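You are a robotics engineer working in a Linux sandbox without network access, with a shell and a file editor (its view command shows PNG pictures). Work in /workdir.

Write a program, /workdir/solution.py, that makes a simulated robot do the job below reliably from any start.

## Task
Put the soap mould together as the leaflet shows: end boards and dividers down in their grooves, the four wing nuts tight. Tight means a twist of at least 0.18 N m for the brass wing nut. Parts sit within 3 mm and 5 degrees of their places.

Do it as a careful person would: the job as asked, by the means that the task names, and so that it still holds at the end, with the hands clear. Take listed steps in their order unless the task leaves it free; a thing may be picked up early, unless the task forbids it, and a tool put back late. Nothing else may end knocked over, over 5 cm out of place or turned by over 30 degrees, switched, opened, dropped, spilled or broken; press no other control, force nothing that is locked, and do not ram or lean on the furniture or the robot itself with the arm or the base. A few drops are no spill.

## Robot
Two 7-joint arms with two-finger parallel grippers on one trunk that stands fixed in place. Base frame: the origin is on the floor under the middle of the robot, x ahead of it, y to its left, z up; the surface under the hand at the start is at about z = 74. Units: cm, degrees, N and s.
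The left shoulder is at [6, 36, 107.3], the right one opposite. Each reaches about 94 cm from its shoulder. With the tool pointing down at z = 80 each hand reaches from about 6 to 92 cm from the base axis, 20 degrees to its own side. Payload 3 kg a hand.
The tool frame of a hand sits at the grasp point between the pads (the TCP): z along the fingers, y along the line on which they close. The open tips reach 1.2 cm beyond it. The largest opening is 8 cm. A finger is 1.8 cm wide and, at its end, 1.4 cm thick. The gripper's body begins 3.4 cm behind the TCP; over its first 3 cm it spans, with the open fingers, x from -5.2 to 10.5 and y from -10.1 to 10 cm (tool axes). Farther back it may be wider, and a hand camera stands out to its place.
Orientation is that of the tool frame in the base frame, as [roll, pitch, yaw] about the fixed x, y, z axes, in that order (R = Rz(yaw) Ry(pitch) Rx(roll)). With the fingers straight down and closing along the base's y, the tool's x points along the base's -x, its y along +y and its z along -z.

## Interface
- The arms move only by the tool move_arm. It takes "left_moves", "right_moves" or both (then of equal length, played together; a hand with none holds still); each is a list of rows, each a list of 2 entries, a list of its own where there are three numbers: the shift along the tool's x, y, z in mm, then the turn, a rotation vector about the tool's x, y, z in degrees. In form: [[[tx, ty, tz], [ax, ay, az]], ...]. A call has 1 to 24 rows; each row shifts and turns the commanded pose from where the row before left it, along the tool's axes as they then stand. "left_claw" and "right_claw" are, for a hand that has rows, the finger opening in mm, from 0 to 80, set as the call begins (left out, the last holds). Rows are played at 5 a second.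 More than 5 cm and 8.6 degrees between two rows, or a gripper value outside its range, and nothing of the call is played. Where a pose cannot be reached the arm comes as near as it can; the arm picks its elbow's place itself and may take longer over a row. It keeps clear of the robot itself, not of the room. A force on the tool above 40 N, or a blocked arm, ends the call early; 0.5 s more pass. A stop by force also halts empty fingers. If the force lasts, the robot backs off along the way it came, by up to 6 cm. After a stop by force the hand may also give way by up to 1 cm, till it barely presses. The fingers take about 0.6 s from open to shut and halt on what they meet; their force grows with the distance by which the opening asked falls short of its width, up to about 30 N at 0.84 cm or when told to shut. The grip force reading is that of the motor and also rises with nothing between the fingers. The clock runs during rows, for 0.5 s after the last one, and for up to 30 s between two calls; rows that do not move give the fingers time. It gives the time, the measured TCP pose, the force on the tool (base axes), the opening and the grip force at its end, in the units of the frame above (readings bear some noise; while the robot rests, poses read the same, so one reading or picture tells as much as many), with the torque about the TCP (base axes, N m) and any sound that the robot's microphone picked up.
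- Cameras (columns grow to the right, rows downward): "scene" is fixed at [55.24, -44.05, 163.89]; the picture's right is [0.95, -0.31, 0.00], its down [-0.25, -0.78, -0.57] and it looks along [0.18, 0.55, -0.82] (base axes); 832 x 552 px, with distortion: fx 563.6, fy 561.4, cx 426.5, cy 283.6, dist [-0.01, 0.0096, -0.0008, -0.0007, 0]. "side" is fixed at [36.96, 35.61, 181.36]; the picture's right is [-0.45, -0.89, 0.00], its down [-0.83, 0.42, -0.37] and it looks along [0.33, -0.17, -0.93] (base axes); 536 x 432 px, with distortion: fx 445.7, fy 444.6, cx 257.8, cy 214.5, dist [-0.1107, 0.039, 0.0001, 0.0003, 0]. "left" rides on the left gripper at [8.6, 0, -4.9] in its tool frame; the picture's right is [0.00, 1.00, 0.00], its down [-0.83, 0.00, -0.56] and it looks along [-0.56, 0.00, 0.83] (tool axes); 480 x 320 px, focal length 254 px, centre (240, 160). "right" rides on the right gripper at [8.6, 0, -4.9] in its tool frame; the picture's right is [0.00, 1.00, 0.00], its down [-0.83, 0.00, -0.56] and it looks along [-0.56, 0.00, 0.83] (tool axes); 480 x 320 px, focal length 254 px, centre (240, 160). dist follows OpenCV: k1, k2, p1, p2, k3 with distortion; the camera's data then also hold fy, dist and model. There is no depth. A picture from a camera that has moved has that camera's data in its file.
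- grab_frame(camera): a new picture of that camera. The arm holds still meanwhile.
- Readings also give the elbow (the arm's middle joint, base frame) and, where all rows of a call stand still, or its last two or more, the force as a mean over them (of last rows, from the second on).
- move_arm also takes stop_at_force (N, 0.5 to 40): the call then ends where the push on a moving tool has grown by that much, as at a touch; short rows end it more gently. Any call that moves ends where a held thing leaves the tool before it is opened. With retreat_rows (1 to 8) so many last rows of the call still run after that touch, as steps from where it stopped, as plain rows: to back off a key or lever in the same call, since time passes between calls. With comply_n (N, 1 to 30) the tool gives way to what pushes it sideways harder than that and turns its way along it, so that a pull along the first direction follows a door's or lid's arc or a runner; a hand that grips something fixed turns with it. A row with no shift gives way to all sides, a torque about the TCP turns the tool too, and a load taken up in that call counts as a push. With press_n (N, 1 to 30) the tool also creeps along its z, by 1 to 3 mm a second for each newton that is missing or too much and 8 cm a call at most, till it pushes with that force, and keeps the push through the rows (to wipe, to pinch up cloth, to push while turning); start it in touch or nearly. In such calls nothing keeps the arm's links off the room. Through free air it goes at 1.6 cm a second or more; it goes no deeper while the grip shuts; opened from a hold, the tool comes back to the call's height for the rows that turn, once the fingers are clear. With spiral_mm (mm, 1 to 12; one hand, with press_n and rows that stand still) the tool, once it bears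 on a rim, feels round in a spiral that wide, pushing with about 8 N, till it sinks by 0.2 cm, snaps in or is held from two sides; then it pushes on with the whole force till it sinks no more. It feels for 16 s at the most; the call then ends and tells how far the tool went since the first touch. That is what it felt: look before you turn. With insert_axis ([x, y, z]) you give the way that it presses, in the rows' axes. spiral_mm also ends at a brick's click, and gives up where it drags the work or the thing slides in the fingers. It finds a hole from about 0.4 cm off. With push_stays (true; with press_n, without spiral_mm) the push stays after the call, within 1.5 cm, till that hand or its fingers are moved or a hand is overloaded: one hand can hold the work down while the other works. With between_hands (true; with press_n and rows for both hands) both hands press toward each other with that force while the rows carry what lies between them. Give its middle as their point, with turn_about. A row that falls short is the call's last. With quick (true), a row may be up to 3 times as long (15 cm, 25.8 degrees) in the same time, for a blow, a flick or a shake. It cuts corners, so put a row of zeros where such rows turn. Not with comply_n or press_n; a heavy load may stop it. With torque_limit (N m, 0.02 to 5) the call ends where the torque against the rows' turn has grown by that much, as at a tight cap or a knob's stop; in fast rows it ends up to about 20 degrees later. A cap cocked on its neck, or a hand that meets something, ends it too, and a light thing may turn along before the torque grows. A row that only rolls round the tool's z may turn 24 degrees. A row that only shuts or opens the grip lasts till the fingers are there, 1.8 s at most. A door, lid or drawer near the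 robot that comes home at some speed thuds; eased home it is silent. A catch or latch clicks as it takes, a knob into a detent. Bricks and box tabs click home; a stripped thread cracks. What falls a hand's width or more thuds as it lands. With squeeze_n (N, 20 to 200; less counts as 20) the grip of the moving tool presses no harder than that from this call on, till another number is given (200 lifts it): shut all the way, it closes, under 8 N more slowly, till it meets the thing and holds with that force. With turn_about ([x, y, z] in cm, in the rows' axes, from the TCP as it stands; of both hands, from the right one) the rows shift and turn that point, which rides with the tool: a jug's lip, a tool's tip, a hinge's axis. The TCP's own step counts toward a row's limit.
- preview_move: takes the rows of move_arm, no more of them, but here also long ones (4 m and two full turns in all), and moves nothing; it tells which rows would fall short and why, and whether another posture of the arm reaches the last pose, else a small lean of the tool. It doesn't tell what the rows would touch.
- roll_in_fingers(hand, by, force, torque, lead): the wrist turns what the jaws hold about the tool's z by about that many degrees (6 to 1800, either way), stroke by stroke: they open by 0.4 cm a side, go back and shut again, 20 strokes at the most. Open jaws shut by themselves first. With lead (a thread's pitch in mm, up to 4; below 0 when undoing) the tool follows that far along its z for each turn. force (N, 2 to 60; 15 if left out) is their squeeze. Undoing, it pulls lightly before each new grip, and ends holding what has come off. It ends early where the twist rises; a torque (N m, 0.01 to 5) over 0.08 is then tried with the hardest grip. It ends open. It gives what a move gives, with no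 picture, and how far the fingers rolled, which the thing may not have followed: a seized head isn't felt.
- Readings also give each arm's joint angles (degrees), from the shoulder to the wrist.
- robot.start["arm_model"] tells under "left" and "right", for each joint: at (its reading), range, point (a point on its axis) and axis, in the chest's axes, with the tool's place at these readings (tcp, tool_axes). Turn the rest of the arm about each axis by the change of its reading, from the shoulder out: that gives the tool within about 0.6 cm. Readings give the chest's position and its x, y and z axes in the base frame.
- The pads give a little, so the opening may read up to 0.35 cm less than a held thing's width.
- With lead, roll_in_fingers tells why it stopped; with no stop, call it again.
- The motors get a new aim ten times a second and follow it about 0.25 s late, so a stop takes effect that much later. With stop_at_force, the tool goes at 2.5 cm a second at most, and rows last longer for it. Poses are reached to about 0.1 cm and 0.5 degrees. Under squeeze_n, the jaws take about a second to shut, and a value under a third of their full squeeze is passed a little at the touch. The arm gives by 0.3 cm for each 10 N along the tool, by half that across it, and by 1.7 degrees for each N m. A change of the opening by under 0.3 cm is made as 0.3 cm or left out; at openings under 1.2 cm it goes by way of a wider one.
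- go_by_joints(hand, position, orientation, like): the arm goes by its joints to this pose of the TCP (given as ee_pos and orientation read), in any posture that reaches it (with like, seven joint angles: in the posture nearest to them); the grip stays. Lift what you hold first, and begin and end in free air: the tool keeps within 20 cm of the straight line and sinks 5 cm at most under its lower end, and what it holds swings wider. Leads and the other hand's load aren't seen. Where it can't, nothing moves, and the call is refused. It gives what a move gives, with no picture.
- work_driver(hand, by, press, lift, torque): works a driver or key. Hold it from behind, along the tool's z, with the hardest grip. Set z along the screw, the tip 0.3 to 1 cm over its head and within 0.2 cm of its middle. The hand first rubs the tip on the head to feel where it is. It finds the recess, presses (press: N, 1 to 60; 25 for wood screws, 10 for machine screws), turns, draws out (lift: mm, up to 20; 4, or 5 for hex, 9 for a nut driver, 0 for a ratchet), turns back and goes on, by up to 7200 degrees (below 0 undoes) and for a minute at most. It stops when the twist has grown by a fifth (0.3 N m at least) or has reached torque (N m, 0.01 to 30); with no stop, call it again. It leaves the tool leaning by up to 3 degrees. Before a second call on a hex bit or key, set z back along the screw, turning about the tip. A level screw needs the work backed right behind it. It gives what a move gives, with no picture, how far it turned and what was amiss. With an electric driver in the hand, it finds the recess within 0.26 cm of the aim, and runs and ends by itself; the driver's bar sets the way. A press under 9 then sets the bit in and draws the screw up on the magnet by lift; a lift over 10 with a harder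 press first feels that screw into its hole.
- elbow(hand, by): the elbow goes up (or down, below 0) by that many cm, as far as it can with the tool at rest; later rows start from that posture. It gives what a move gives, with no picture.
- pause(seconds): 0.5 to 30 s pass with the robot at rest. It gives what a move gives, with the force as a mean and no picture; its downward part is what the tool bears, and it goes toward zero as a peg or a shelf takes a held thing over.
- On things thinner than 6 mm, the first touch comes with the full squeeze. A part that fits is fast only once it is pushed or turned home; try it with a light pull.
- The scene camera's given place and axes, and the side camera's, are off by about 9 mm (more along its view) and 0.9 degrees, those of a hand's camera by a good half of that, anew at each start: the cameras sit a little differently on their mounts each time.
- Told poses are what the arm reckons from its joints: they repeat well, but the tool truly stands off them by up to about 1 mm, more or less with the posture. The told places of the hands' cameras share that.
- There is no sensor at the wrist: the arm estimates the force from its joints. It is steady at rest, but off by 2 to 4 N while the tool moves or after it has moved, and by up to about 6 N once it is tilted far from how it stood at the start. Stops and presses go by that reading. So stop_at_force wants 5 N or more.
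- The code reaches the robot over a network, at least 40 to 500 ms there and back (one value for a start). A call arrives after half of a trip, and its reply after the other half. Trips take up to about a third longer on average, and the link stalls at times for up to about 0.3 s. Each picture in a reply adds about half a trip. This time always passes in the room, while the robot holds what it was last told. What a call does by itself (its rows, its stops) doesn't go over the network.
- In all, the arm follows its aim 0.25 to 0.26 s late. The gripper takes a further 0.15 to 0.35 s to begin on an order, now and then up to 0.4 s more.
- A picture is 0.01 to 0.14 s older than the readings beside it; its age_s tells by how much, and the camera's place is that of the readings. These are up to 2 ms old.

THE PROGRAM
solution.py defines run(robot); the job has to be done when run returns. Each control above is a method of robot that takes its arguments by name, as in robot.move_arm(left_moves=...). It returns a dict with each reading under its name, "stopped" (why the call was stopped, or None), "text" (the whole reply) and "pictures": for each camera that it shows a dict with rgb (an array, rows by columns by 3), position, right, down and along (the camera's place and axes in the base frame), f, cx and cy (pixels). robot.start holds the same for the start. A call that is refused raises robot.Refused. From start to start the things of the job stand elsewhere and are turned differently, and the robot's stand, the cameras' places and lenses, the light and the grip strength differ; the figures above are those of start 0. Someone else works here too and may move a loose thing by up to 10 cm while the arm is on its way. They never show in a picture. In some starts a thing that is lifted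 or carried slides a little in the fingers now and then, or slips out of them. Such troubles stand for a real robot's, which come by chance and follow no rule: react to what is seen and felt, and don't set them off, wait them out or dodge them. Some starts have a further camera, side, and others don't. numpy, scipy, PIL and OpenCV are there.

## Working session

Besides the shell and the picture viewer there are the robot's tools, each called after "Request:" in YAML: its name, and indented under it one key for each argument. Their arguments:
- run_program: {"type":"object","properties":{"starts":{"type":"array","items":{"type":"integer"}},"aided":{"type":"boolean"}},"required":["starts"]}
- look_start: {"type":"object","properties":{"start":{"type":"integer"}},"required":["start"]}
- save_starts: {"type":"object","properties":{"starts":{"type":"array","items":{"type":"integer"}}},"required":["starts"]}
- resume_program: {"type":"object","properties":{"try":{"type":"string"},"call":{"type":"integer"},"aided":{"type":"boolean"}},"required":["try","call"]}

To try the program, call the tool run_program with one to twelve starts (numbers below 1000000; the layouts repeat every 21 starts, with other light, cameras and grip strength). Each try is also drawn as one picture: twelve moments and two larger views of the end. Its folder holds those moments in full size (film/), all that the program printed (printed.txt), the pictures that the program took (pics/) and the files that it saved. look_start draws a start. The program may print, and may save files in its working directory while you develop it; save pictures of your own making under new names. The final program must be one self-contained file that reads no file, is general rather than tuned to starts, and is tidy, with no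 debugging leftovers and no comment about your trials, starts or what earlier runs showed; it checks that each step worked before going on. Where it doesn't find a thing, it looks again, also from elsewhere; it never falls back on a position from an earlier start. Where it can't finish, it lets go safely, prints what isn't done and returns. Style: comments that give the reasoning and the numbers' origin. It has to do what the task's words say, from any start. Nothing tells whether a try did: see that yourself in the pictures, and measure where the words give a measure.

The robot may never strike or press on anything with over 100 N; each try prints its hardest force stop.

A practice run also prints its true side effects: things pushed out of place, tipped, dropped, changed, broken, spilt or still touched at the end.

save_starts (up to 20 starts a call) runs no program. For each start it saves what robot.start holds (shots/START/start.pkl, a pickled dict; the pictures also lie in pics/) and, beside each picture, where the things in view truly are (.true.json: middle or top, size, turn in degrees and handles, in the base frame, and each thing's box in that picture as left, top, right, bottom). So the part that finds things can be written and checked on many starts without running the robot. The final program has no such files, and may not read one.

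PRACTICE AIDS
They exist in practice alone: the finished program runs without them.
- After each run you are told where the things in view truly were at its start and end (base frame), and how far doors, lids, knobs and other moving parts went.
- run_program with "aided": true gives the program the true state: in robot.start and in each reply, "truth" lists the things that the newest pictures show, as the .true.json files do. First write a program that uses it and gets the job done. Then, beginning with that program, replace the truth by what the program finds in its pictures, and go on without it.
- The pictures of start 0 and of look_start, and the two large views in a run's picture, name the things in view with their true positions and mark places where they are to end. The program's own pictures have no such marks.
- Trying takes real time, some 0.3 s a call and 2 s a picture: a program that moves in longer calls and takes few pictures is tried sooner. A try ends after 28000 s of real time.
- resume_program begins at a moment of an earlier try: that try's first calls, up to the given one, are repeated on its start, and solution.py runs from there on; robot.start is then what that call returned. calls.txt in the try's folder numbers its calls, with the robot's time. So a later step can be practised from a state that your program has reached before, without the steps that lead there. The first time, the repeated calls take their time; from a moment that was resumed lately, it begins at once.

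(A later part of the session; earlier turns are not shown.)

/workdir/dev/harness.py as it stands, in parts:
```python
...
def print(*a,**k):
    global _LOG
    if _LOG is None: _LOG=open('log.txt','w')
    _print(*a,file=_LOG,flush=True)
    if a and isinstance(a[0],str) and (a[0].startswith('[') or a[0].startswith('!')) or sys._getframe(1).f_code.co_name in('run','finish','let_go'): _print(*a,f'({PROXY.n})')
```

View /tmp/a.png

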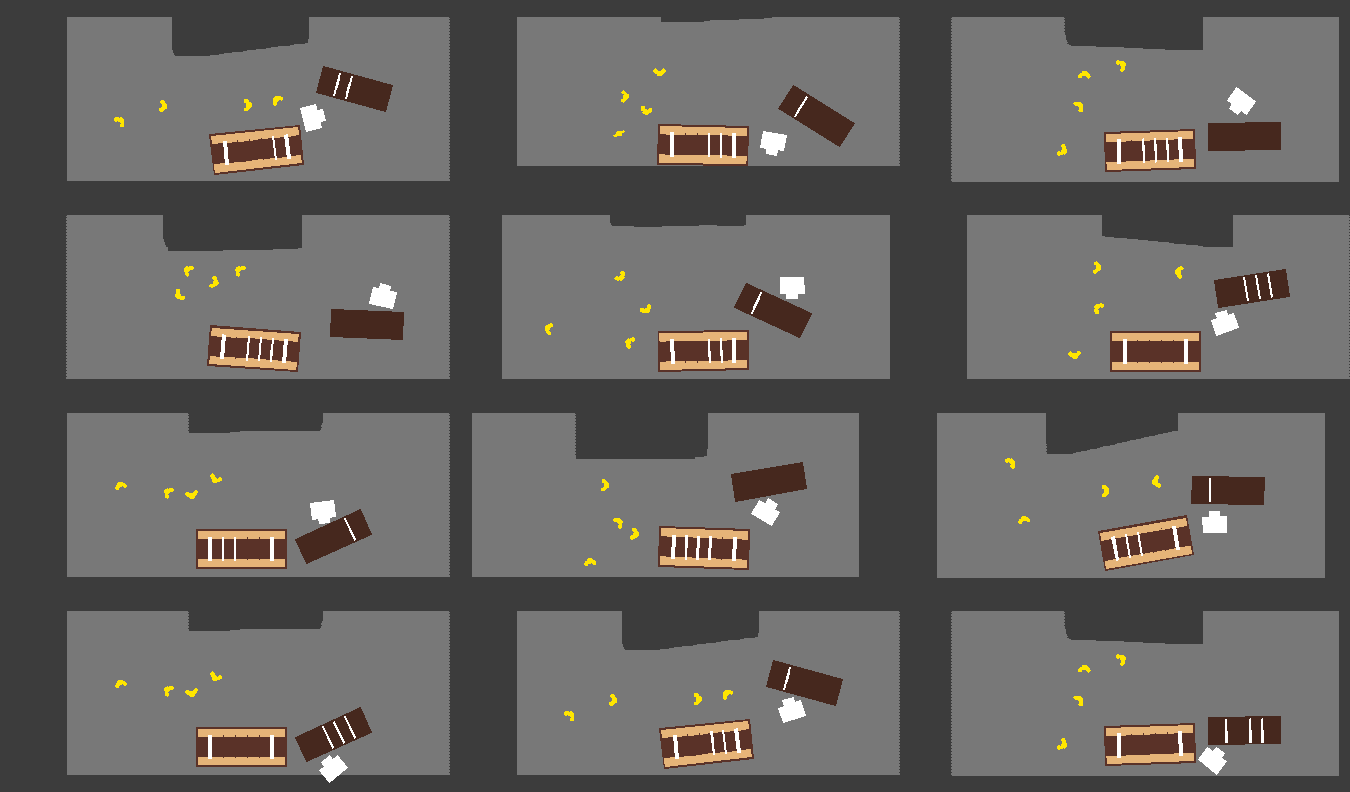

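```bash
cd /workdir; python3 - <<'E'
import re,glob,ast
for l in open('/tmp/slips.txt'):
    if 'divider' not in l and 'end board' not in l: continue
    run,n=l.split()[:2]; n=int(n)
    S=[x for x in open(f'runs/{run}/log.txt') if x.startswith('survey') and int(x.split()[1])>n]
    if not S: print(run,n,'-'); continue
    T=ast.literal_eval(S[0][S[0].index('['):]); blk=[t[2] for t in T if t[0]=='slotted block']
    odd=[(t[0][:3],t[2]) for t in T if t[0] in('divider','end board') and t[1] is None and abs(t[2][2]-(78.3 if t[0]=='divider' else 77.4))>0.15]
    print(run,n,l.split()[3],'cnt',sum(t[0] in('divider','end board') for t in T),odd,'block',blk and blk[0][:2],'at',l.split(' at ')[1].strip()[:12])
E
cat dev/x7.py dev/x8.py
```

```text
033_start21 162 divider cnt 6 [] block [72.8, -18.5] at 73.61 -20.33
033_start21 230 divider cnt 6 [] block [72.8, -18.5] at 71.86 -16.68
037_start19 121 -
037_start4 131 -
038_start61 200 divider cnt 6 [] block [80.7, -21.2] at 77.06 -9.74 
039_start1 237 end cnt 4 [('div', [58.0, -24.6, 74.2]), ('end', [65.9, -18.8, 76.5])] block [82.5, -30.0] at 67.96 -24.07
040_start1 251 end cnt 6 [('div', [58.0, -24.6, 74.2]), ('div', [62.1, -1.5, 80.8]), ('end', [70.9, -23.7, 74.5])] block [82.5, -30.0] at 67.94 -23.96
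040_start1 316 end cnt 6 [('div', [58.0, -24.6, 74.2]), ('div', [62.1, -1.5, 80.8]), ('end', [67.9, -24.1, 74.4])] block [82.5, -30.0] at 67.97 -23.9 
040_start1 558 end cnt 6 [('div', [58.0, -24.6, 74.2]), ('div', [62.1, -1.5, 80.8]), ('end', [68.1, -24.4, 76.5])] block [82.5, -30.0] at 68.04 -25.74
040_start1 718 -
041_start1 218 divider cnt 6 [('div', [62.1, -1.5, 80.8]), ('div', [57.1, -24.5, 74.2])] block [82.5, -30.0] at 60.71 -25.19
042_start1 400 end cnt 6 [('div', [58.0, -24.6, 74.2]), ('div', [62.1, -1.5, 80.8]), ('end', [67.9, -24.5, 76.5])] block [82.5, -29.9] at 67.94 -24.08
042_start1 475 end cnt 6 [('div', [58.0, -24.6, 74.2]), ('div', [62.1, -1.5, 80.8]), ('end', [68.0, -28.7, 76.6])] block [82.5, -30.0] at 67.95 -24. 9
042_start1 525 end cnt 6 [('div', [58.0, -24.6, 74.2]), ('div', [62.1, -1.5, 80.8]), ('end', [70.9, -28.4, 74.5])] block [82.5, -29.9] at 67.96 -28.53
050_start1010 191 end cnt 6 [] block [79.7, -17.3] at 80.87 -26.76
050_start1011 176 end cnt 6 [] block [74.3, -33.8] at 69.08 -42.33
050_start1013 172 end cnt 6 [('end', [63.9, -15.1, 76.6])] block [73.4, -34.1] at 64.12 -9.47 
050_start1014 228 end cnt 6 [] block [79.1, -21.7] at 63.68 15.65 
def run(robot):
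    job=begin(robot); rng=np.random.default_rng(int(abs(robot.start['left_ee_pos'][0])*1000))
    try:
        job.survey(); job.mount_sides(); job.bring_base_near(END); b=job.bench
        boards=b.loose(END)+b.loose(DIVIDER); rng.shuffle(boards); ks={END:[0,5],DIVIDER:[1,2,3,4]}
        for n,board in enumerate(boards[:4]):
            k=ks[board.shape].pop(rng.integers(len(ks[board.shape])))
            plan=job.choose(board,top_grips(board.shape),[b.base.pose@board_seat(k)@w for w in (Pose(),HALF_TURN)],job.arms[::-1])
            if not plan: continue
            arm,grip,goal=plan; job.take(arm,board,grip)
            if n==0:
                seat=b.base.pose.inverse()@goal; job.insert(arm,k,seat,5.2,lambda v:job.between_grooves(arm,v,k)@Pose(R=seat.R)); continue
            top=arm.aim.at_height(arm.clear_height()); end=(goal@grip.pose).at_height(top.p[2]+.5)
            path=line(arm.aim,top,2.5); nl=len(path); path+=line(top,end,twist=arm.twist_to(end))
            cut=[rng.integers(2,nl+1),rng.integers(nl,len(path)-2),len(path)-rng.integers(0,3)][3-n]
            arm.play(path[:cut]); at=arm.pose.p; arm.play(path[cut:cut+3]+[(path[cut:cut+3] or path)[-1]]*2,claw=1.6)
            print('! drop',board.shape.name,cut,nl,len(path),at)
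            arm.load=arm.hold=board.holder=None; b.things.remove(board); arm.move(arm.aim.raised(8))
        job.survey(); checkpoint(job)
    except Exception: print(traceback.format_exc()[-500:])
class Stop(Exception): pass
def run(robot):
    job=begin(robot,'/workdir/runs/056_start1017/state_266.pkl')
    job.unfinished=[]
    def stop(*a): raise Stop
    Job.insert_boards=stop
    try:
        job.right_side(job.bench.loose(SIDE)[0]); job.let_go()
        job.finish()
    except Stop: print('[sides on]')
    except Exception: print(traceback.format_exc()[-700:])Traceback (most recent call last):
  File "<stdin>", line 4, in <module>
ValueError: invalid literal for int() with base 10: 'Looking'
```

```bash
cd /workdir; wc -l src/*.py; ls dev
```

```text
   218 src/a_core.py
   157 src/b_arm.py
   189 src/c_view.py
   168 src/d_shapes.py
   218 src/e_find.py
   274 src/f_bench.py
   178 src/g_plan.py
   260 src/h_job.py
   620 src/i_job.py
  2282 total
build.sh
cal0.py
cal1.py
cal_start0.pkl
cals.pkl
cals_sift.pkl
data.py
e1.py
e2.py
e3.py
e4.py
e5.py
e6.py
e7.py
ed.py
fuzz.py
harness.py
kin0.py
lf
lg
lib.py
lm
meas.py
mini.py
nutgrips.py
py
s1.py
sheet.py
slips.py
t_base.py
t_cal.py
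t_col.py
t_det.py
t_dim.py
t_fall.py
t_fing.py
t_fit.py
t_lay.py
t_leaf.py
t_nutc.py
t_nuts.py
t_ortho.py
t_route.py
t_sv.py
x1.py
x10.py
x2.py
x3.py
x4.py
x5.py
x6.py
x7.py
x8.py
x9.py
```

```bash
cd /workdir; sed -n 1,420p src/i_job.py
```

```text
# ---------------------------------------------------------------- the job
# x, y, z, yaw and tilt of the views. They differ in place, height and yaw, as the calibration needs.
SURVEY = {
    'left': [(60, 14, 108, 0, 8), (64, 36, 110, 0, 8), (60, 58, 108, 0, 8), (70, 50, 104, -90, 15),
             (68, 34, 102, -160, 20), (66, 26, 92, -160, 10), (66, 26, 92, -45, 0), (68, 24, 92, 70, 0),
             (68, 24, 103, 70, 10)],
    'right': [(62, -38, 108, 0, 8), (62, -14, 108, 0, 8), (68, -30, 104, 90, 15), (68, -14, 102, 170, 20),
              (66, -10, 92, 170, 10), (66, -10, 92, 60, 0), (68, -14, 92, -55, 0), (68, -16, 103, -55, 10)],
}
TILTS = (0, 5, -5, 10, -10, 15, 20, 25, 30, 35, 40)


def top_grips(shape):
    """Grips on the top of a standing part, the least leaning first."""
    # An end board is held high so that the fingers' links pass the divider next to it.
    depth, yaw, width, play = {SIDE: (0.7, 0, SIDE_SIZE[1], 0.6), END: (0.2, 90, END_SIZE[0], 0.35),
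                               DIVIDER: (0.6, 90, DIVIDER_SIZE[0], 0.6), NUT: (0.25, 90, NUT_SPAN, 0.5)}[shape]
    return [Grip(Pose([0, 0, shape.high[2] - depth], down(yaw + flip, tilt)), width, play)
            for tilt in TILTS for flip in (0, 180)]


# A lying nut is stood up by turning it about its wing tips. So near the table the hand can lean from
# 34 degrees toward its camera to 56 away from it. That leaves 24 of the nut's 114 degrees, and
# from up to 35 it tips onto its face by itself.
NUT_PICK_TILT, NUT_PLACE_TILT = -34.0, 56.0


def lying_grip(nut, yaw, tilt):
    """A grip on a nut that lies like this: across its wing tips near yaw 90 or 270, else on its body."""
    R, askew = down(nut.yaw + yaw, tilt), abs(wrap(yaw, 180))
    if askew > 76:
        return Grip(nut.inverse() @ skimming(nut(WING_TIP), R), NUT_SPAN, 0.5)
    if askew + abs(tilt) / 2 <= 30 and nut.lean < 150:
        # A finger that went between the wings would wedge there, so it passes just over them, 9 mm up.
        tool = skimming(np.append(nut([0, 0, 0.5])[:2], TABLE + 1.2), R, TABLE + 0.8)
    else:
        tool = skimming(nut([0, 0, 1.0]), R)
    # The pads may land on the wings or on the body, so the width is not known.
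    return Grip(nut.inverse() @ tool, 2.0, 1.3 if askew else 0.7, spread=1.9)


def side_grips(pose):
    """Grips near the middle of a side that lies or stands like this, from its top or from a flank."""
    _, width, height = SIDE_SIZE
    faces = (0, height, width), (90, width, height), (270, width, height)
    # At greater tilts the hand's body would meet the side.
    grips = [Grip(Pose(SIDE.middle, turn([roll, 0, 0])) @ Pose([x, 0, size / 2 - depth], down(flip, tilt)), across)
             for depth in (0.7, 0.0) for x in (0, 2.5, -2.5, 5, -5) for tilt in (0, 30, 20, -20) for flip in (0, 180)
             for roll, size, across in faces]
    return [grip for grip in grips if np.linalg.norm((pose @ grip.pose).tool_lean) < 72]


def board_grips(board):
    """Grips on a board that lies or leans anyhow: on its faces, or on two of its edges."""
    shape, pose = board.shape, board.pose
    thickness, _, height = shape.high - shape.low
    # Its whole width would leave the fingers no play, so across it only a divider's tab is held.
    # Between the pads that tab reads 3 mm narrower than other things of its width.
    spans = [(0, thickness)] + [(1, TAB_WIDTH - 0.3)] * (shape is DIVIDER) + [(2, height)]
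    grips = []
    for tilt, (axis, width), side in itertools.product((0, -20, 20, -30, 30, 40, 50), spans, (1, -1)):
        closing = side * pose.R[:, axis]
        if abs(closing[2]) > 0.7:
            continue
        ahead = unit(closing[2] * closing - UP)
        R = np.c_[np.cross(closing, ahead), closing, ahead] @ turn([0, tilt, 0])
        if axis == 0:
            # The TCP goes 6 mm past the first edge that it meets, on a line through the middle or beside it.
            starts = [board.middle + R @ [beside, 0, -9] for beside in (0, 1.2, -1.2, 2.4, -2.4)]
            tools = [Pose(start + (cast(start, R.T[2:], [(shape, pose)])[0][0] + 0.6) * R[:, 2], R) for start in starts]
        elif axis == 2 or R[:, 2] @ pose.R[:, 2] < 0.1:
            point = board.middle if axis == 2 else pose([0, 0, height - TAB_HEIGHT / 2])
            # The fingers go down past it if there is room, else to just over what it lies on.
            levels = {max(TABLE, point[2] - thickness / 2 - below) for below in (0.7, 0.0, -0.1)}
            tools = [skimming(point, R, level) for level in sorted(levels)]
        else:
            tools = []
        grips += [Grip(pose.inverse() @ tool, width, 0.7) for tool in tools]
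    return grips


class Job(Hands):
    def __init__(self, robot):
        super().__init__(robot)
        self.tight = set()

    def survey(self, aside):
        """Finds all parts from the views of both hands, taken that much farther to the left."""
        views = []
        for arm in self.arms[::-1]:
            self.use(arm)
            own = []
            for x, y, z, yaw, tilt in SURVEY[arm.name]:
                arm.travel(Pose([x, y + aside, max(z, self.bench.skyline + 6)], down(yaw, tilt)), claw=8.0)
                own.append(arm.look())
            if not arm.camera.seated and arm.camera.calibrate(own) < 100:
                raise Failed(f'the {arm.name} camera could not be calibrated')
            views += own
        self.bench.find_all(views)
        self.tight &= set(self.bench.seated(NUT))

    def finish(self):
        """Looks and works in turn, till a look finds nothing left to do or ten rounds bring no gain."""
        idle, best = 0, 0
        while idle < 10:
            try:
                # What was missed may show from elsewhere.
                self.survey((0, 5, -5)[idle % 3])
                if not self.left_to_do():
                    break
                self.work()
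            except (Failed, self.left.robot.Refused) as reason:
                print(f'Looking again: {reason}.')
                self.let_go()
            done = sum(thing.seat is not None for thing in self.bench.things) + len(self.tight)
            idle, best = (0, done) if done > best else (idle + 1, best)
        for arm in self.arms:
            arm.park()
        print(f'Not done: {self.left_to_do()}.' if self.left_to_do() else 'The mould is together.')

    def left_to_do(self):
        counts = {f'{shape.name}(s) not in place': PARTS[shape] - len(self.bench.seated(shape))
                  for shape in (SIDE, END, DIVIDER)}
        counts['wing nut(s) not tight'] = PARTS[NUT] - len(self.tight)
        return ', '.join(f'{count} {what}' for what, count in counts.items() if count)

    def work(self):
        """The leaflet's steps in their order."""
        self.mount_sides()
        self.insert_boards(END)
        self.insert_boards(DIVIDER)
        self.fit_nuts()

    def need(self, shape):
        loose = self.bench.loose(shape)
        if not loose:
            raise Failed(f'a {shape.name} was not found')
        return loose

    # ------------------------------------------------------------ the base
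    def bring_base_near(self, shape):
        """Slides the base till the hands reach the places for these parts; True if anything was moved.

        The sides stand on the left, the boards on the right, and the nuts lie mostly on the left.
        """
        bench = self.bench
        sides = [(self.left, side_seat(k).p) for k in (0, 1)]
        boards = [(self.right, board_seat(k).p) for k in (0, 5)]
        studs = [(self.left, stud) for stud in STUDS]
        task = {SIDE: sides + boards, NUT: studs}.get(shape, boards)
        for moves in range(9):
            route = BaseRoute(bench, self.arms)
            # The first side makes a firm handle to steer by, so its seat alone has to be reached.
            handle = bool(bench.seated(SIDE))
            if not handle:
                task = [max(sides, key=lambda pair: spare_reach(bench.state, [pair]))]
            if spare_reach(bench.state, task) > (0.0 if handle else 1.0):
                return moves > 0
            wishes = [(200, lambda states: spare_reach(states, task)), (60, lambda states: spare_reach(states, studs))]
            self.move_base(*(handle and route.steered(wishes) or self.plan_drag(route, task)))
        raise Failed('the base could not be brought within reach')

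    def move_base(self, arm, grip, states):
        """Follows a route, unless a nut has to be put aside first; True if it did."""
        if self.clear_way(states):
            return False
        self.slide(arm, self.bench.mould(), grip, [standing(*state) for state in states])
        # It slips along its length, and from close by one groove looks like the next.
        self.find_mould(arm)
        return True

    def make_room(self, thing, grips):
        """Slides the mould out of the way of a hand that is to take a thing; returns its route."""
        bench = self.bench
        relief = Relief(bench, bench.mould() + [thing])
        for strained, grip, arm in itertools.product((False, True), grips, self.arms):
            pose = thing.pose @ grip.pose
            if self.can_come_down(arm, relief, [pose], grip.opening, strained)[0]:
                joints, _ = arm.kinematics.solve([pose])
                points = np.r_[pose(hand_points(grip.opening)), arm.kinematics.forearm(joints)[0]]
                for _ in range(5):
                    route = BaseRoute(bench, self.arms)
                    plan = route.steered([(200, lambda states: route.spare_room(states, points))])
                    if not plan or route.spare_room(plan[2][-1], points) < 0:
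                        break
                    if self.move_base(*plan):
                        return plan[2]
        raise Failed(f'no hand can take the {thing.shape.name}')

    def plan_drag(self, route, task):
        relief, sides = Relief(self.bench, [self.bench.base]), self.bench.seated(SIDE)
        for stud, states in route.dragged(task):
            grips = [Grip(Pose(stud - 0.6 * UP, down(yaw, tilt)), 2 * STUD_RADIUS, 0.7)
                     for tilt in (0, 15, 30) for yaw in range(0, 360, 30) if int(stud[1] > 0) not in sides]
            for grip, arm in itertools.product(grips, self.arms):
                poses = [standing(*state) @ grip.pose for state in states[::4]]
                if self.can_come_down(arm, relief, poses, grip.opening).all():
                    return arm, grip, states
        raise Failed('no hand can move the base')

    def clear_way(self, states):
        """Puts aside a nut that the base would run into or end beside; False if no hand can take such a nut."""
        for nut in self.bench.loose(NUT):
            distances = base_distance(states, nut.middle)
            if (distances.min() < 3.0 or distances[-1] < 6.0) and self.move_nut(nut, states):
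                return True
        return False

    def find_mould(self, arm):
        """Looks for the mould from higher up, with or without a load in the hand."""
        views, middle = [], self.bench.base.pose.p
        for swing in (-40, 0, 40):
            bearing = heading(middle - arm.kinematics.shoulder)
            # With the TCP 4 cm short of it, the camera has the mould in its picture ahead of the fingers.
            place = middle + turn([0, 0, bearing + swing]) @ [-4, 0, 0]
            place = np.clip(place, [self.bench.front + 7, -40, 0], [70, 40, 0])
            arm.travel(Pose(place + 97 * UP, turn([0, 0, bearing + swing - arm.aim.tool_yaw]) @ arm.aim.R))
            views.append(arm.look())
        self.bench.follow_mould(views, arm.name)

    def over_mould(self, arm, seat):
        """Carries the load to a pose in the base's frame, following the mould if someone has moved it."""
        for _ in range(3):
            goal = self.bench.base.pose @ seat @ arm.load.pose.inverse()
            if not arm.kinematics.reaches(goal):
                raise Failed('the mould is out of reach')
            arm.travel(goal)
            if self.sees(arm, self.bench.mould()):
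                return
            self.find_mould(arm)
        raise Failed('the mould keeps moving')

    # ------------------------------------------------------------ sides and boards
    def mount_sides(self):
        bench = self.bench
        for _ in range(16):
            if len(bench.seated(SIDE)) == 2:
                return
            # One that has fallen over, or on to something, is first stood on the table again.
            fallen = [side for side in bench.loose(SIDE) if side.pose.lean > 6 or side.pose.p[2] > TABLE + 1]
            if any(self.right_side(side) for side in fallen):
                continue
            # If no hand can do that, mounting the other side may make room.
            loose = [side for side in self.need(SIDE) if side not in fallen]
            if not loose:
                raise Failed('no hand can stand the side up')
            self.bring_base_near(SIDE)
            # The nearer seat is filled first, and the side nearer to the base is taken first.
            free = sorted({0, 1} - set(bench.seated(SIDE)),
                          key=lambda k: -spare_reach(bench.state, [(self.left, side_seat(k).p)]))
            loose.sort(key=lambda side: base_distance(bench.state, side.middle))
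            plans = {(side, k): self.choose(side, top_grips(SIDE), [bench.base.pose @ side_seat(k)], self.arms)
                     for side in loose for k in free}

            def lean(pair):
                return plans[pair][1].lean if plans[pair] else 99
            # Which side goes where decides how far the hand has to lean.
            pairings = [list(zip(sides, free)) for sides in itertools.permutations(loose)]
            side, k = min(min(pairings, key=lambda pairs: sum(map(lean, pairs))), key=lean)
            if not plans[side, k]:
                far = self.left.kinematics.radius(side.middle) > Kinematics.UPRIGHT_REACH
                if not (far and self.fetch_side(side, top_grips(SIDE)) or self.right_side(side)):
                    raise Failed('no hand can bring the side to its place')
                continue
            arm, grip, _ = plans[side, k]
            self.take(arm, side, grip)
            self.insert(arm, k, side_seat(k), STUD_TOP - FLOOR, lambda view: bench.base.pose @ side_seat(k))
        raise Failed('the sides are not both on')

    def right_side(self, side):
        """Takes a side one step nearer to standing where the left hand can take it; False if no hand can."""
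        relief, fallen = Relief(self.bench, [side]), side.pose.lean > 6
        grips = side_grips(side.pose) if fallen else top_grips(SIDE)
        places = [place for hand in self.arms for place in self.spots(side, hand, 300)]
        places.sort(key=lambda place: np.linalg.norm(place.p - side.middle))
        goals = self.with_room(relief, [place.raised(TABLE) for place in places])
        # Its seat may want it either way round.
        for grip in top_grips(SIDE)[:2]:
            goals = list(itertools.compress(goals, self.can_grip(self.left, relief, SIDE, goals, grip)))
        arm = self.carry(side, [grip for grip in grips if grip.lean < 45], goals)
        if not arm and side.on_end:
            # Its top and its bottom are alike.
            side.pose = side.pose @ upside_down(SIDE)
            grips = side_grips(side.pose)
            arm = self.carry(side, [grip for grip in grips if grip.lean < 45], goals)
        arm = arm or fallen and (self.up_end(side, places[:900]) or self.lay_side(side, places))
        if not arm:
            return self.clear_way(np.array([[*side.middle[:2], side.pose.yaw]])) or self.fetch_side(side, grips)
        # Which face has the grooves may only show now.
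        view, turned = arm.look(), Thing(SIDE, side.pose @ HALF_TURN)
        others = [thing for thing in self.bench.scene() if thing is not side]
        side.pose = max(side, turned, key=lambda guess: fit([guess], [view], others)).pose
        self.relook(arm, [side], view=view)
        return True

    def with_room(self, relief, poses):
        """Those poses of a side that keep it 2 cm from other things and from the table's edges."""
        rims = [pose(SIDE.points) for pose in poses]
        return [pose for pose, rim in zip(poses, rims)
                if min(relief.at(relief.room, rim).min(), self.bench.inside(rim).min()) > 2]

    def up_end(self, side, places):
        """Near the table a hand cannot roll a side about its length. On its end, the fingers can go round it."""
        relief, ways = Relief(self.bench, [side]), []
        for angle in 90, -90:
            rest = resting(SIDE, np.zeros(2), turn([0, angle, 0]))
            goals = [place @ rest for place in places]
            # The next grip has to be one on its top.
            tops = [grip for grip in side_grips(rest) if grip.lean < 35][:2]
            able = [self.can_grip(arm, relief, SIDE, goals, grip) for arm in self.arms for grip in tops]
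            ways.append((rest, list(itertools.compress(goals, np.any(able, 0)))))
        for grip, (rest, goals) in itertools.product(side_grips(side.pose), ways):
            if np.linalg.norm((rest @ grip.pose).tool_lean) < 72 and (arm := self.carry(side, [grip], goals)):
                return arm
        return None

    def lay_side(self, side, places):
        """Lays a side on its flank where a hand has room to lean, as it must to stand it on its end."""
        relief = Relief(self.bench, [side])
        rest = resting(SIDE, np.zeros(2), turn([np.copysign(90, side.pose.R[2, 1]), 0, 0]))
        goals = self.with_room(relief, [place @ rest for place in places])
        goals = [goal for goal in goals if not goal.near(side.pose, 3.0, 25.0)]
        leaning = [grip for grip in side_grips(rest) if 25 < np.linalg.norm((rest @ grip.pose).tool_lean) < 35][:2]
        able = np.any([self.can_grip(arm, relief, SIDE, goals, grip) for arm in self.arms for grip in leaning], 0)
        return self.carry(side, side_grips(side.pose), list(itertools.compress(goals, able)))

    def fetch_side(self, side, grips):
        """Slides a side nearer, if need be by one end; False if the hand cannot."""
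        bench, arm = self.bench, self.left
        relief, rim = Relief(bench, [side]), side.pose(SIDE.points)
        shifts = np.insert(np.r_[circle(0, 0, 10.0), circle(0, 0, 5.0)], 2, 0, axis=1)
        grips = [Grip(grip.pose.shifted([x - grip.pose.p[0], 0, 0]), grip.width)
                 for grip in grips for x in (0, 6, -6, 11, -11)]
        for shift in sorted(shifts, key=lambda shift: arm.kinematics.radius(side.pose.p + shift))[:9]:
            way = np.linspace(0, 1, 11)[:, None] * shift
            swept = rim + way[2:, None]
            if relief.at(relief.room, swept).min() > 0.3 and bench.inside(swept[-1]).min() > 0:
                poses = [side.pose.shifted(by) for by in way]
                for grip in grips:
                    if self.can_come_down(arm, relief, [pose @ grip.pose for pose in poses[::5]], grip.opening).all():
                        self.slide(arm, [side], grip, poses)
                        self.relook(arm, [side])
                        return True
        return False

    def insert_boards(self, shape):
        bench = self.bench
        for _ in range(16):
            if len(bench.seated(shape)) == PARTS[shape]:
                return
            self.bring_base_near(shape)
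            # A fallen board comes first; one that lies on the mould is in the way even before its turn.
            fallen = [board for board in bench.loose(END) + bench.loose(DIVIDER)
                      if board.pose.lean > 6 and (board.shape is shape or board.middle[2] > FLOOR)]
            boards = [max(fallen, key=lambda board: board.middle[2])] if fallen else self.need(shape)
            if not (boards[0].shape is shape and self.insert_board(boards) or self.move_board(boards[0])):
                self.make_room(boards[0], board_grips(boards[0]))
        raise Failed(f'the {shape.name}s are not all in')

    def insert_board(self, boards):
        """Takes one of these like boards straight to its grooves; False if no hand can."""
        bench, shape = self.bench, boards[0].shape
        seats = [(k, board_seat(k) @ way) for k in range(6) if BOARDS[k] is shape and k not in bench.seated(shape)
                 for way in (Pose(), HALF_TURN)]
        grips, short = top_grips(shape), 0.0
        if boards[0].pose.lean > 6:
            # The hand then leans so far that it has to let go with the board only 2 cm in its grooves.
            grips = sorted((grip for grip in board_grips(boards[0]) if grip.lean < 65), key=lambda grip: grip.lean)
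            short = 3.2
        goals = [bench.base.pose @ seat.raised(short) for _, seat in seats]
        plans = [(plan, board) for board in boards if (plan := self.choose(board, grips, goals, self.arms[::-1]))]
        if plans:
            # The board that needs most lean has the first choice of grooves.
            (arm, grip, goal), board = max(plans, key=lambda pair: pair[0][1].lean)
            k, seat = seats[goals.index(goal)]
            self.take(arm, board, grip)
            self.insert(arm, k, seat, SIDE_SIZE[2],
                        lambda view: self.between_grooves(arm, view, k) @ Pose(R=seat.R), short)
        return bool(plans)

    def move_board(self, board):
        """Sets a board on the bare table, better placed for the next grip; False if no hand can."""
        grips = board_grips(board)
        places = [place for hand in self.arms[::-1] for place in self.spots(board, hand, 30)]
        # An end board is stood upright, or first on its short edge. A divider is too thin to stand safely.
        edges = [0] + [90, -90] * bool(abs(board.pose.R[2, 1]) < 0.95) if board.shape is END else []
        ways = [(turn([angle, 0, 0]), 0.0) for angle in edges]
        # Else it is turned round and let go of as it lies, from as low as the hand can go.
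        for R, drop in ways + [(turn([0, 0, 150]) @ board.pose.R, drop) for drop in (1.0, 5.0)]:
            rest = resting(board.shape, np.zeros(2), R)
            for grip in grips:
                tool = rest @ grip.pose
                short = max(0.0, TABLE + 0.03 - tool(hand_points(grip.opening))[:, 2].min())
                if short <= drop and np.linalg.norm(tool.tool_lean) < 72:
                    if self.carry(board, [grip], [place @ rest.raised(short) for place in places]):
                        return True
        return False

    def between_grooves(self, arm, view, k):
        """Where a board belongs, from its two grooves as they stand: the sides have play on the studs."""
        ends = []
        for seat, side in sorted(self.bench.seated(SIDE).items()):
            fit([side], [view], self.bench.scene(arm.name), (0.05, 0.05, 0.0, 0.0, 0.0, 0.15), (0.2, 0.15))
            ends.append(side.pose([GROOVE_X[k] * (1, -1)[seat], 0, 0]))
        return Pose(np.mean(ends, 0), turn([0, 0, heading(ends[1] - ends[0]) - 90]))

    def insert(self, arm, k, seat, depth, place, short=0.0):
        """Slides the load down its studs or grooves, which are `depth` long, and lets go `short` of their end."""
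        bench, thing = self.bench, arm.load
        self.over_mould(arm, seat.raised(depth + 2.2))

        def over_seat(view):
            self.relook(arm, bench.mould(), view=view)
            return place(view).raised(depth + 0.3)
        # The holes and grooves take it from 1.5 mm off; if it catches, it is felt in with a wobble.
        for wobble in (0.0, 0.2, 0.3, 0.2, 0.35):
            self.line_up(arm, over_seat)
            top = arm.aim
```

```bash
cd /workdir; sed -n 420,620p src/i_job.py
```

```text
            top = arm.aim
            if self.enter(arm, wobble):
                bottom = arm.aim.at_height(top.p[2] - depth - 0.45 + short)
                arm.move(bottom, step=0.4, settle=1, stop_at_force=10)
                if arm.pose.distance(bottom) < 0.8:
                    break
            arm.move(top.raised(0.4), step=0.4)
        else:
            raise Failed(f'the {thing.shape.name} did not go in')
        self.release(arm)
        # Let go of, it slides the rest of the way by its weight.
        thing.pose = place(arm.look())
        self.relook(arm, [thing], SEATED)
        # One picture tells the height to 3 mm only; the last survey measures it from all sides.
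        if not bench.sits(thing, k, 0.6):
            raise Failed(f'the {thing.shape.name} is not right down')
        thing.seat = k

    def enter(self, arm, wobble):
        """Lowers the load from 3 mm over its studs or grooves to 6 mm below that; True if both its ends followed."""
        shape, top = arm.load.shape, arm.aim
        ends = np.array([shape.low, shape.high]) * [1, 1, 0]
        before = (arm.pose @ arm.load.pose)(ends)
        # If it catches, the arm gives: 3 mm too far make 6 N. The ends circle and swing at different paces.
        poses = line(top, top.raised(-0.4), 0.15)
        for t in np.linspace(0, 1, 24) if wobble else ():
            size = wobble * min(1, 5 * t, 10 * (1 - t))
            swing = np.degrees(size / shape.high.max()) * np.sin(2 * np.pi * 2.2 * t)
            shift = turn([0, 0, 360 * 3.2 * t]) @ [size, 0, -0.4 - 0.25 * t]
            poses.append(Pose(top.p + shift, turn([0, 0, swing]) @ top.R))
        arm.play(poses + line(poses[-1], top.raised(-0.9), 0.15) + [top.raised(-0.9)])
        view = arm.look()
        self.check_load(arm, view)
        sunk = (before - (view.tool @ arm.load.pose)(ends))[:, 2]
        print('    sunk', sunk)  # DEV
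        return sunk.min() > 0.58

    # ------------------------------------------------------------ nuts
    def spots(self, thing, arm, count, route=None):
        """Poses at so many bare places that this arm reaches with ease, off the base's route; the best first."""
        bench = self.bench
        xy = bench.fine.xy[::10, ::10].reshape(-1, 2)
        relief, radius = Relief(bench, [thing]), arm.kinematics.radius(xy)
        route = np.array([bench.state]) if route is None else route
        distance = base_distance(route[:, None], xy).min(0)
        bare = (relief.at(relief.room, xy) > 5) & (bench.inside(xy) > 7) & (distance > 6)
        able = bare & (radius > 52) & (radius < 75)
        # The hand's body reaches 11 cm to either side, so nearer to the mould it may have no room.
        best = xy[able][np.argsort(np.maximum(distance, 120 - 9 * distance)[able])]
        return [Pose.flat(x, y, 0, yaw) for x, y in best[:count] for yaw in range(0, 360, 30)]

    def move_nut(self, nut, route=None):
        """Takes a nut one step nearer to standing where a hand can take it from above; False if no hand can."""
        for hand in self.arms:
            places = self.spots(nut, hand, 150, route)
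            if nut.pose.lean < 20:
                arm = self.carry(nut, top_grips(NUT), [place.raised(TABLE) for place in places])
            else:
                arm = places and (self.stand_nut(nut, places) or self.lay_nut(nut, places, hand))
            if arm:
                self.bench.things.remove(nut)
                self.bench.find_nuts([arm.look()])
                return True
        return False

    def stand_nut(self, nut, places):
        """Only pads that face the wing tips can stand it up."""
        turning = lying_grip(nut.pose, 90, NUT_PICK_TILT)
        tilt = min(NUT_PLACE_TILT, NUT_PICK_TILT + nut.pose.lean - 10)
        stood = resting(NUT, np.zeros(2), down(0, tilt) @ turning.pose.R.T)
        stood = stood.raised(max(0.1, TABLE + 0.05 - (stood @ turning.pose)(BODY)[:, 2].min()))
        return self.carry(nut, [turning], [place @ stood for place in places])

    def lay_nut(self, nut, places, hand):
        """Lays a nut where that hand can stand it up, even if it lands a little turned."""
        relief, turning = Relief(self.bench, [nut]), lying_grip(nut.pose, 90, NUT_PICK_TILT)
        goals = [place @ nut.pose.shifted(nut.middle * [-1, -1, 0]) for place in places]
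        goals = [goal for goal in goals if not goal.near(nut.pose, 3.0, 25.0)]
        for swing in (-15, 0, 15):
            turned = Pose(nut.middle, turn([0, 0, swing])) @ nut.pose.shifted(-nut.middle)
            grip = nut.pose.inverse() @ turned @ turning.pose
            able = self.can_come_down(hand, relief, [goal @ grip for goal in goals], turning.opening + 0.8)
            goals = list(itertools.compress(goals, able))
        grips = self.any_grips(nut)
        return self.carry(nut, grips, goals) or self.carry(nut, grips, goals, strained=True)

    def any_grips(self, nut):
        """All ways to take a nut, the surest first."""
        if nut.pose.lean < 20:
            return top_grips(NUT)
        ways = [(yaw, tilt) for yaw in (90, 0, 20, -20) for tilt in (0, 10, -10, 20, -20, 30, 35, 40, 45)]
        ways += [(45, 30), (-45, 30)] + [(yaw, tilt) for yaw in (70, -70) for tilt in (0, 15, 30)]
        ways = [(yaw + flip, tilt) for yaw, tilt in ways for flip in (0, 180)]
        # The hand gets farthest when it leans by 45 degrees straight away from its shoulder.
        ways += [(heading(nut.middle - arm.kinematics.shoulder) + 180 + yaw - nut.pose.yaw, tilt)
                 for tilt in (35, 40, 45, 50) for yaw in (0, 10, -10) for arm in self.arms]
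        return [lying_grip(nut.pose, yaw, tilt) for yaw, tilt in ways]

    def fit_nuts(self):
        bench = self.bench
        for _ in range(40):
            if len(self.tight) == 4:
                return
            begun = set(bench.seated(NUT)) - self.tight
            # The nut that was moved last is seen through first.
            nuts = [] if begun else sorted(self.need(NUT)[::-1], key=lambda nut: nut.pose.lean > 20)
            ready = [(arm, nut, grip) for arm in self.arms for nut in nuts if nut.pose.lean < 20
                     for grip in top_grips(NUT)[:2]
                     if self.can_come_down(arm, Relief(bench, [nut]), [nut.pose @ grip.pose], grip.opening)[0]]
            if (begun or ready) and self.bring_base_near(NUT):
                continue
            if begun:
                self.screw_down(self.left, min(begun))
                continue
            # The left hand reaches all studs, so those nearest the right one are kept for last.
            free = sorted({0, 1, 2, 3} - self.tight, key=lambda k: spare_reach(bench.state, [(self.right, STUDS[k])]))
            ready = [(plan, k) for plan in ready for k in free if spare_reach(bench.state, [(plan[0], STUDS[k])]) > 0]
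            if ready:
                plan, k = ready[0]
                self.take(*plan)
                self.start_thread(plan[0], k)
            elif not any(self.move_nut(nut) for nut in nuts):
                self.move_nut(nuts[0], self.make_room(nuts[0], self.any_grips(nuts[0])))
        raise Failed('the wing nuts are not all on')

    def start_thread(self, arm, k):
        """Sets the held nut on its stud and turns it, pressing lightly, till the thread has it."""
        bench, nut = self.bench, arm.load

        def over_stud(height):
            # The stud's height is known better than one picture tells it.
            stud = np.append(bench.base.pose(STUDS[k])[:2], STUD_TOP + height)
            return Pose.flat(*stud, arm.first_yaw(stud) + (Pose(R=down(0)) @ nut.pose).yaw)

        def seen_over_stud(view):
            self.relook(arm, bench.mould(), view=view)
            return over_stud(0.3)
        self.over_mould(arm, bench.base.pose.inverse() @ over_stud(2.5))
        self.line_up(arm, seen_over_stud)
        # The arm gives, so 4 mm too far press with about 8 N.
        arm.move(arm.aim.raised(-0.7), step=0.15, settle=1)
        arm.screw(bench.base.pose(STUDS[k]), 300, sink=300 / 360 * PITCH)
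        arm.move(arm.aim.at_height(arm.look().tool.p[2]))
        self.release(arm)
        self.relook(arm, [nut], SEATED)
        if not bench.sits(nut, k):
            raise Failed('the wing nut did not stay on its stud')
        nut.seat = k

    def screw_down(self, arm, k):
        """Turns a nut half a turn at a time till it is tight.

        The pads close on its body, so that their edges bear on the wings: held by its
        wing tips it slides out at about 0.35 N m.
        """
        bench = self.bench
        nut = bench.seated(NUT)[k]

        def grip():
            first = arm.first_yaw(nut.pose.p)
            return Pose([*nut.pose.p[:2], RIM + 1.75], down(first - (first - nut.pose.yaw) % 180))
        self.use(arm).travel(grip().raised(6), claw=NUT_SPAN + 1.2)
        self.relook(arm, bench.mould())
        self.relook(arm, [nut], SEATED)
        arm.travel(grip().raised(3))
        self.lower(arm, grip())
        arm.hold, twist = Grip(Pose(), NUT_SPAN), 0.0
        # The stud stands 7 mm over the rim, which makes 11 half turns.
        for stroke in range(15):
            if not 0.2 < arm.grip(0, rows=5) < 1.9:
                raise Failed('the fingers missed the wing nut')
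            slack = arm.torque[2]
            # The first stroke presses a little, in case the thread has not caught yet.
            # While the hand turns, the reading wavers by 0.3 N m.
            free = arm.screw(arm.aim.p, min(180, arm.turn_left()), sink=0.25 * (stroke == 0), torque_limit=0.42)
            # A stop lets go of the twist. It is built up again, 0.05 to 0.3 N m a step, to a
            # safe margin over the 0.18 asked for; at about 1 the mould would turn on the table.
            for _ in range(0 if free else 14):
                if arm.torque[2] - slack > 0.45 or arm.turn_left() < 0:
                    break
                arm.screw(arm.aim.p, 3.5)
            # What the reading loses as the fingers open is the twist that the nut bore.
            twist = arm.torque[2]
            arm.grip(NUT_SPAN + 1.2)
            twist -= arm.torque[2]
            print('    twist', twist, free)  # DEV
            if not free and twist > 0.3:
                break
            # Under load the wings lag 15 degrees behind the pads.
            arm.roll(-15 * (not free) - 180 * (arm.turn_left() < 110))
        arm.hold = None
        arm.move(arm.aim.raised(7), step=2.0)
        nut.pose = Pose.flat(*nut.pose.p[:2], RIM, arm.aim.tool_yaw + 15)
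        self.relook(arm, [nut], (0.2, 0.2, 0.3, 0.5, 0.5, 15.0))
        if twist <= 0.3 or nut.pose.p[2] > RIM + 0.3:
            raise Failed('the wing nut did not come tight')
        self.tight.add(k)


def run(robot):
    Job(robot).finish()
```

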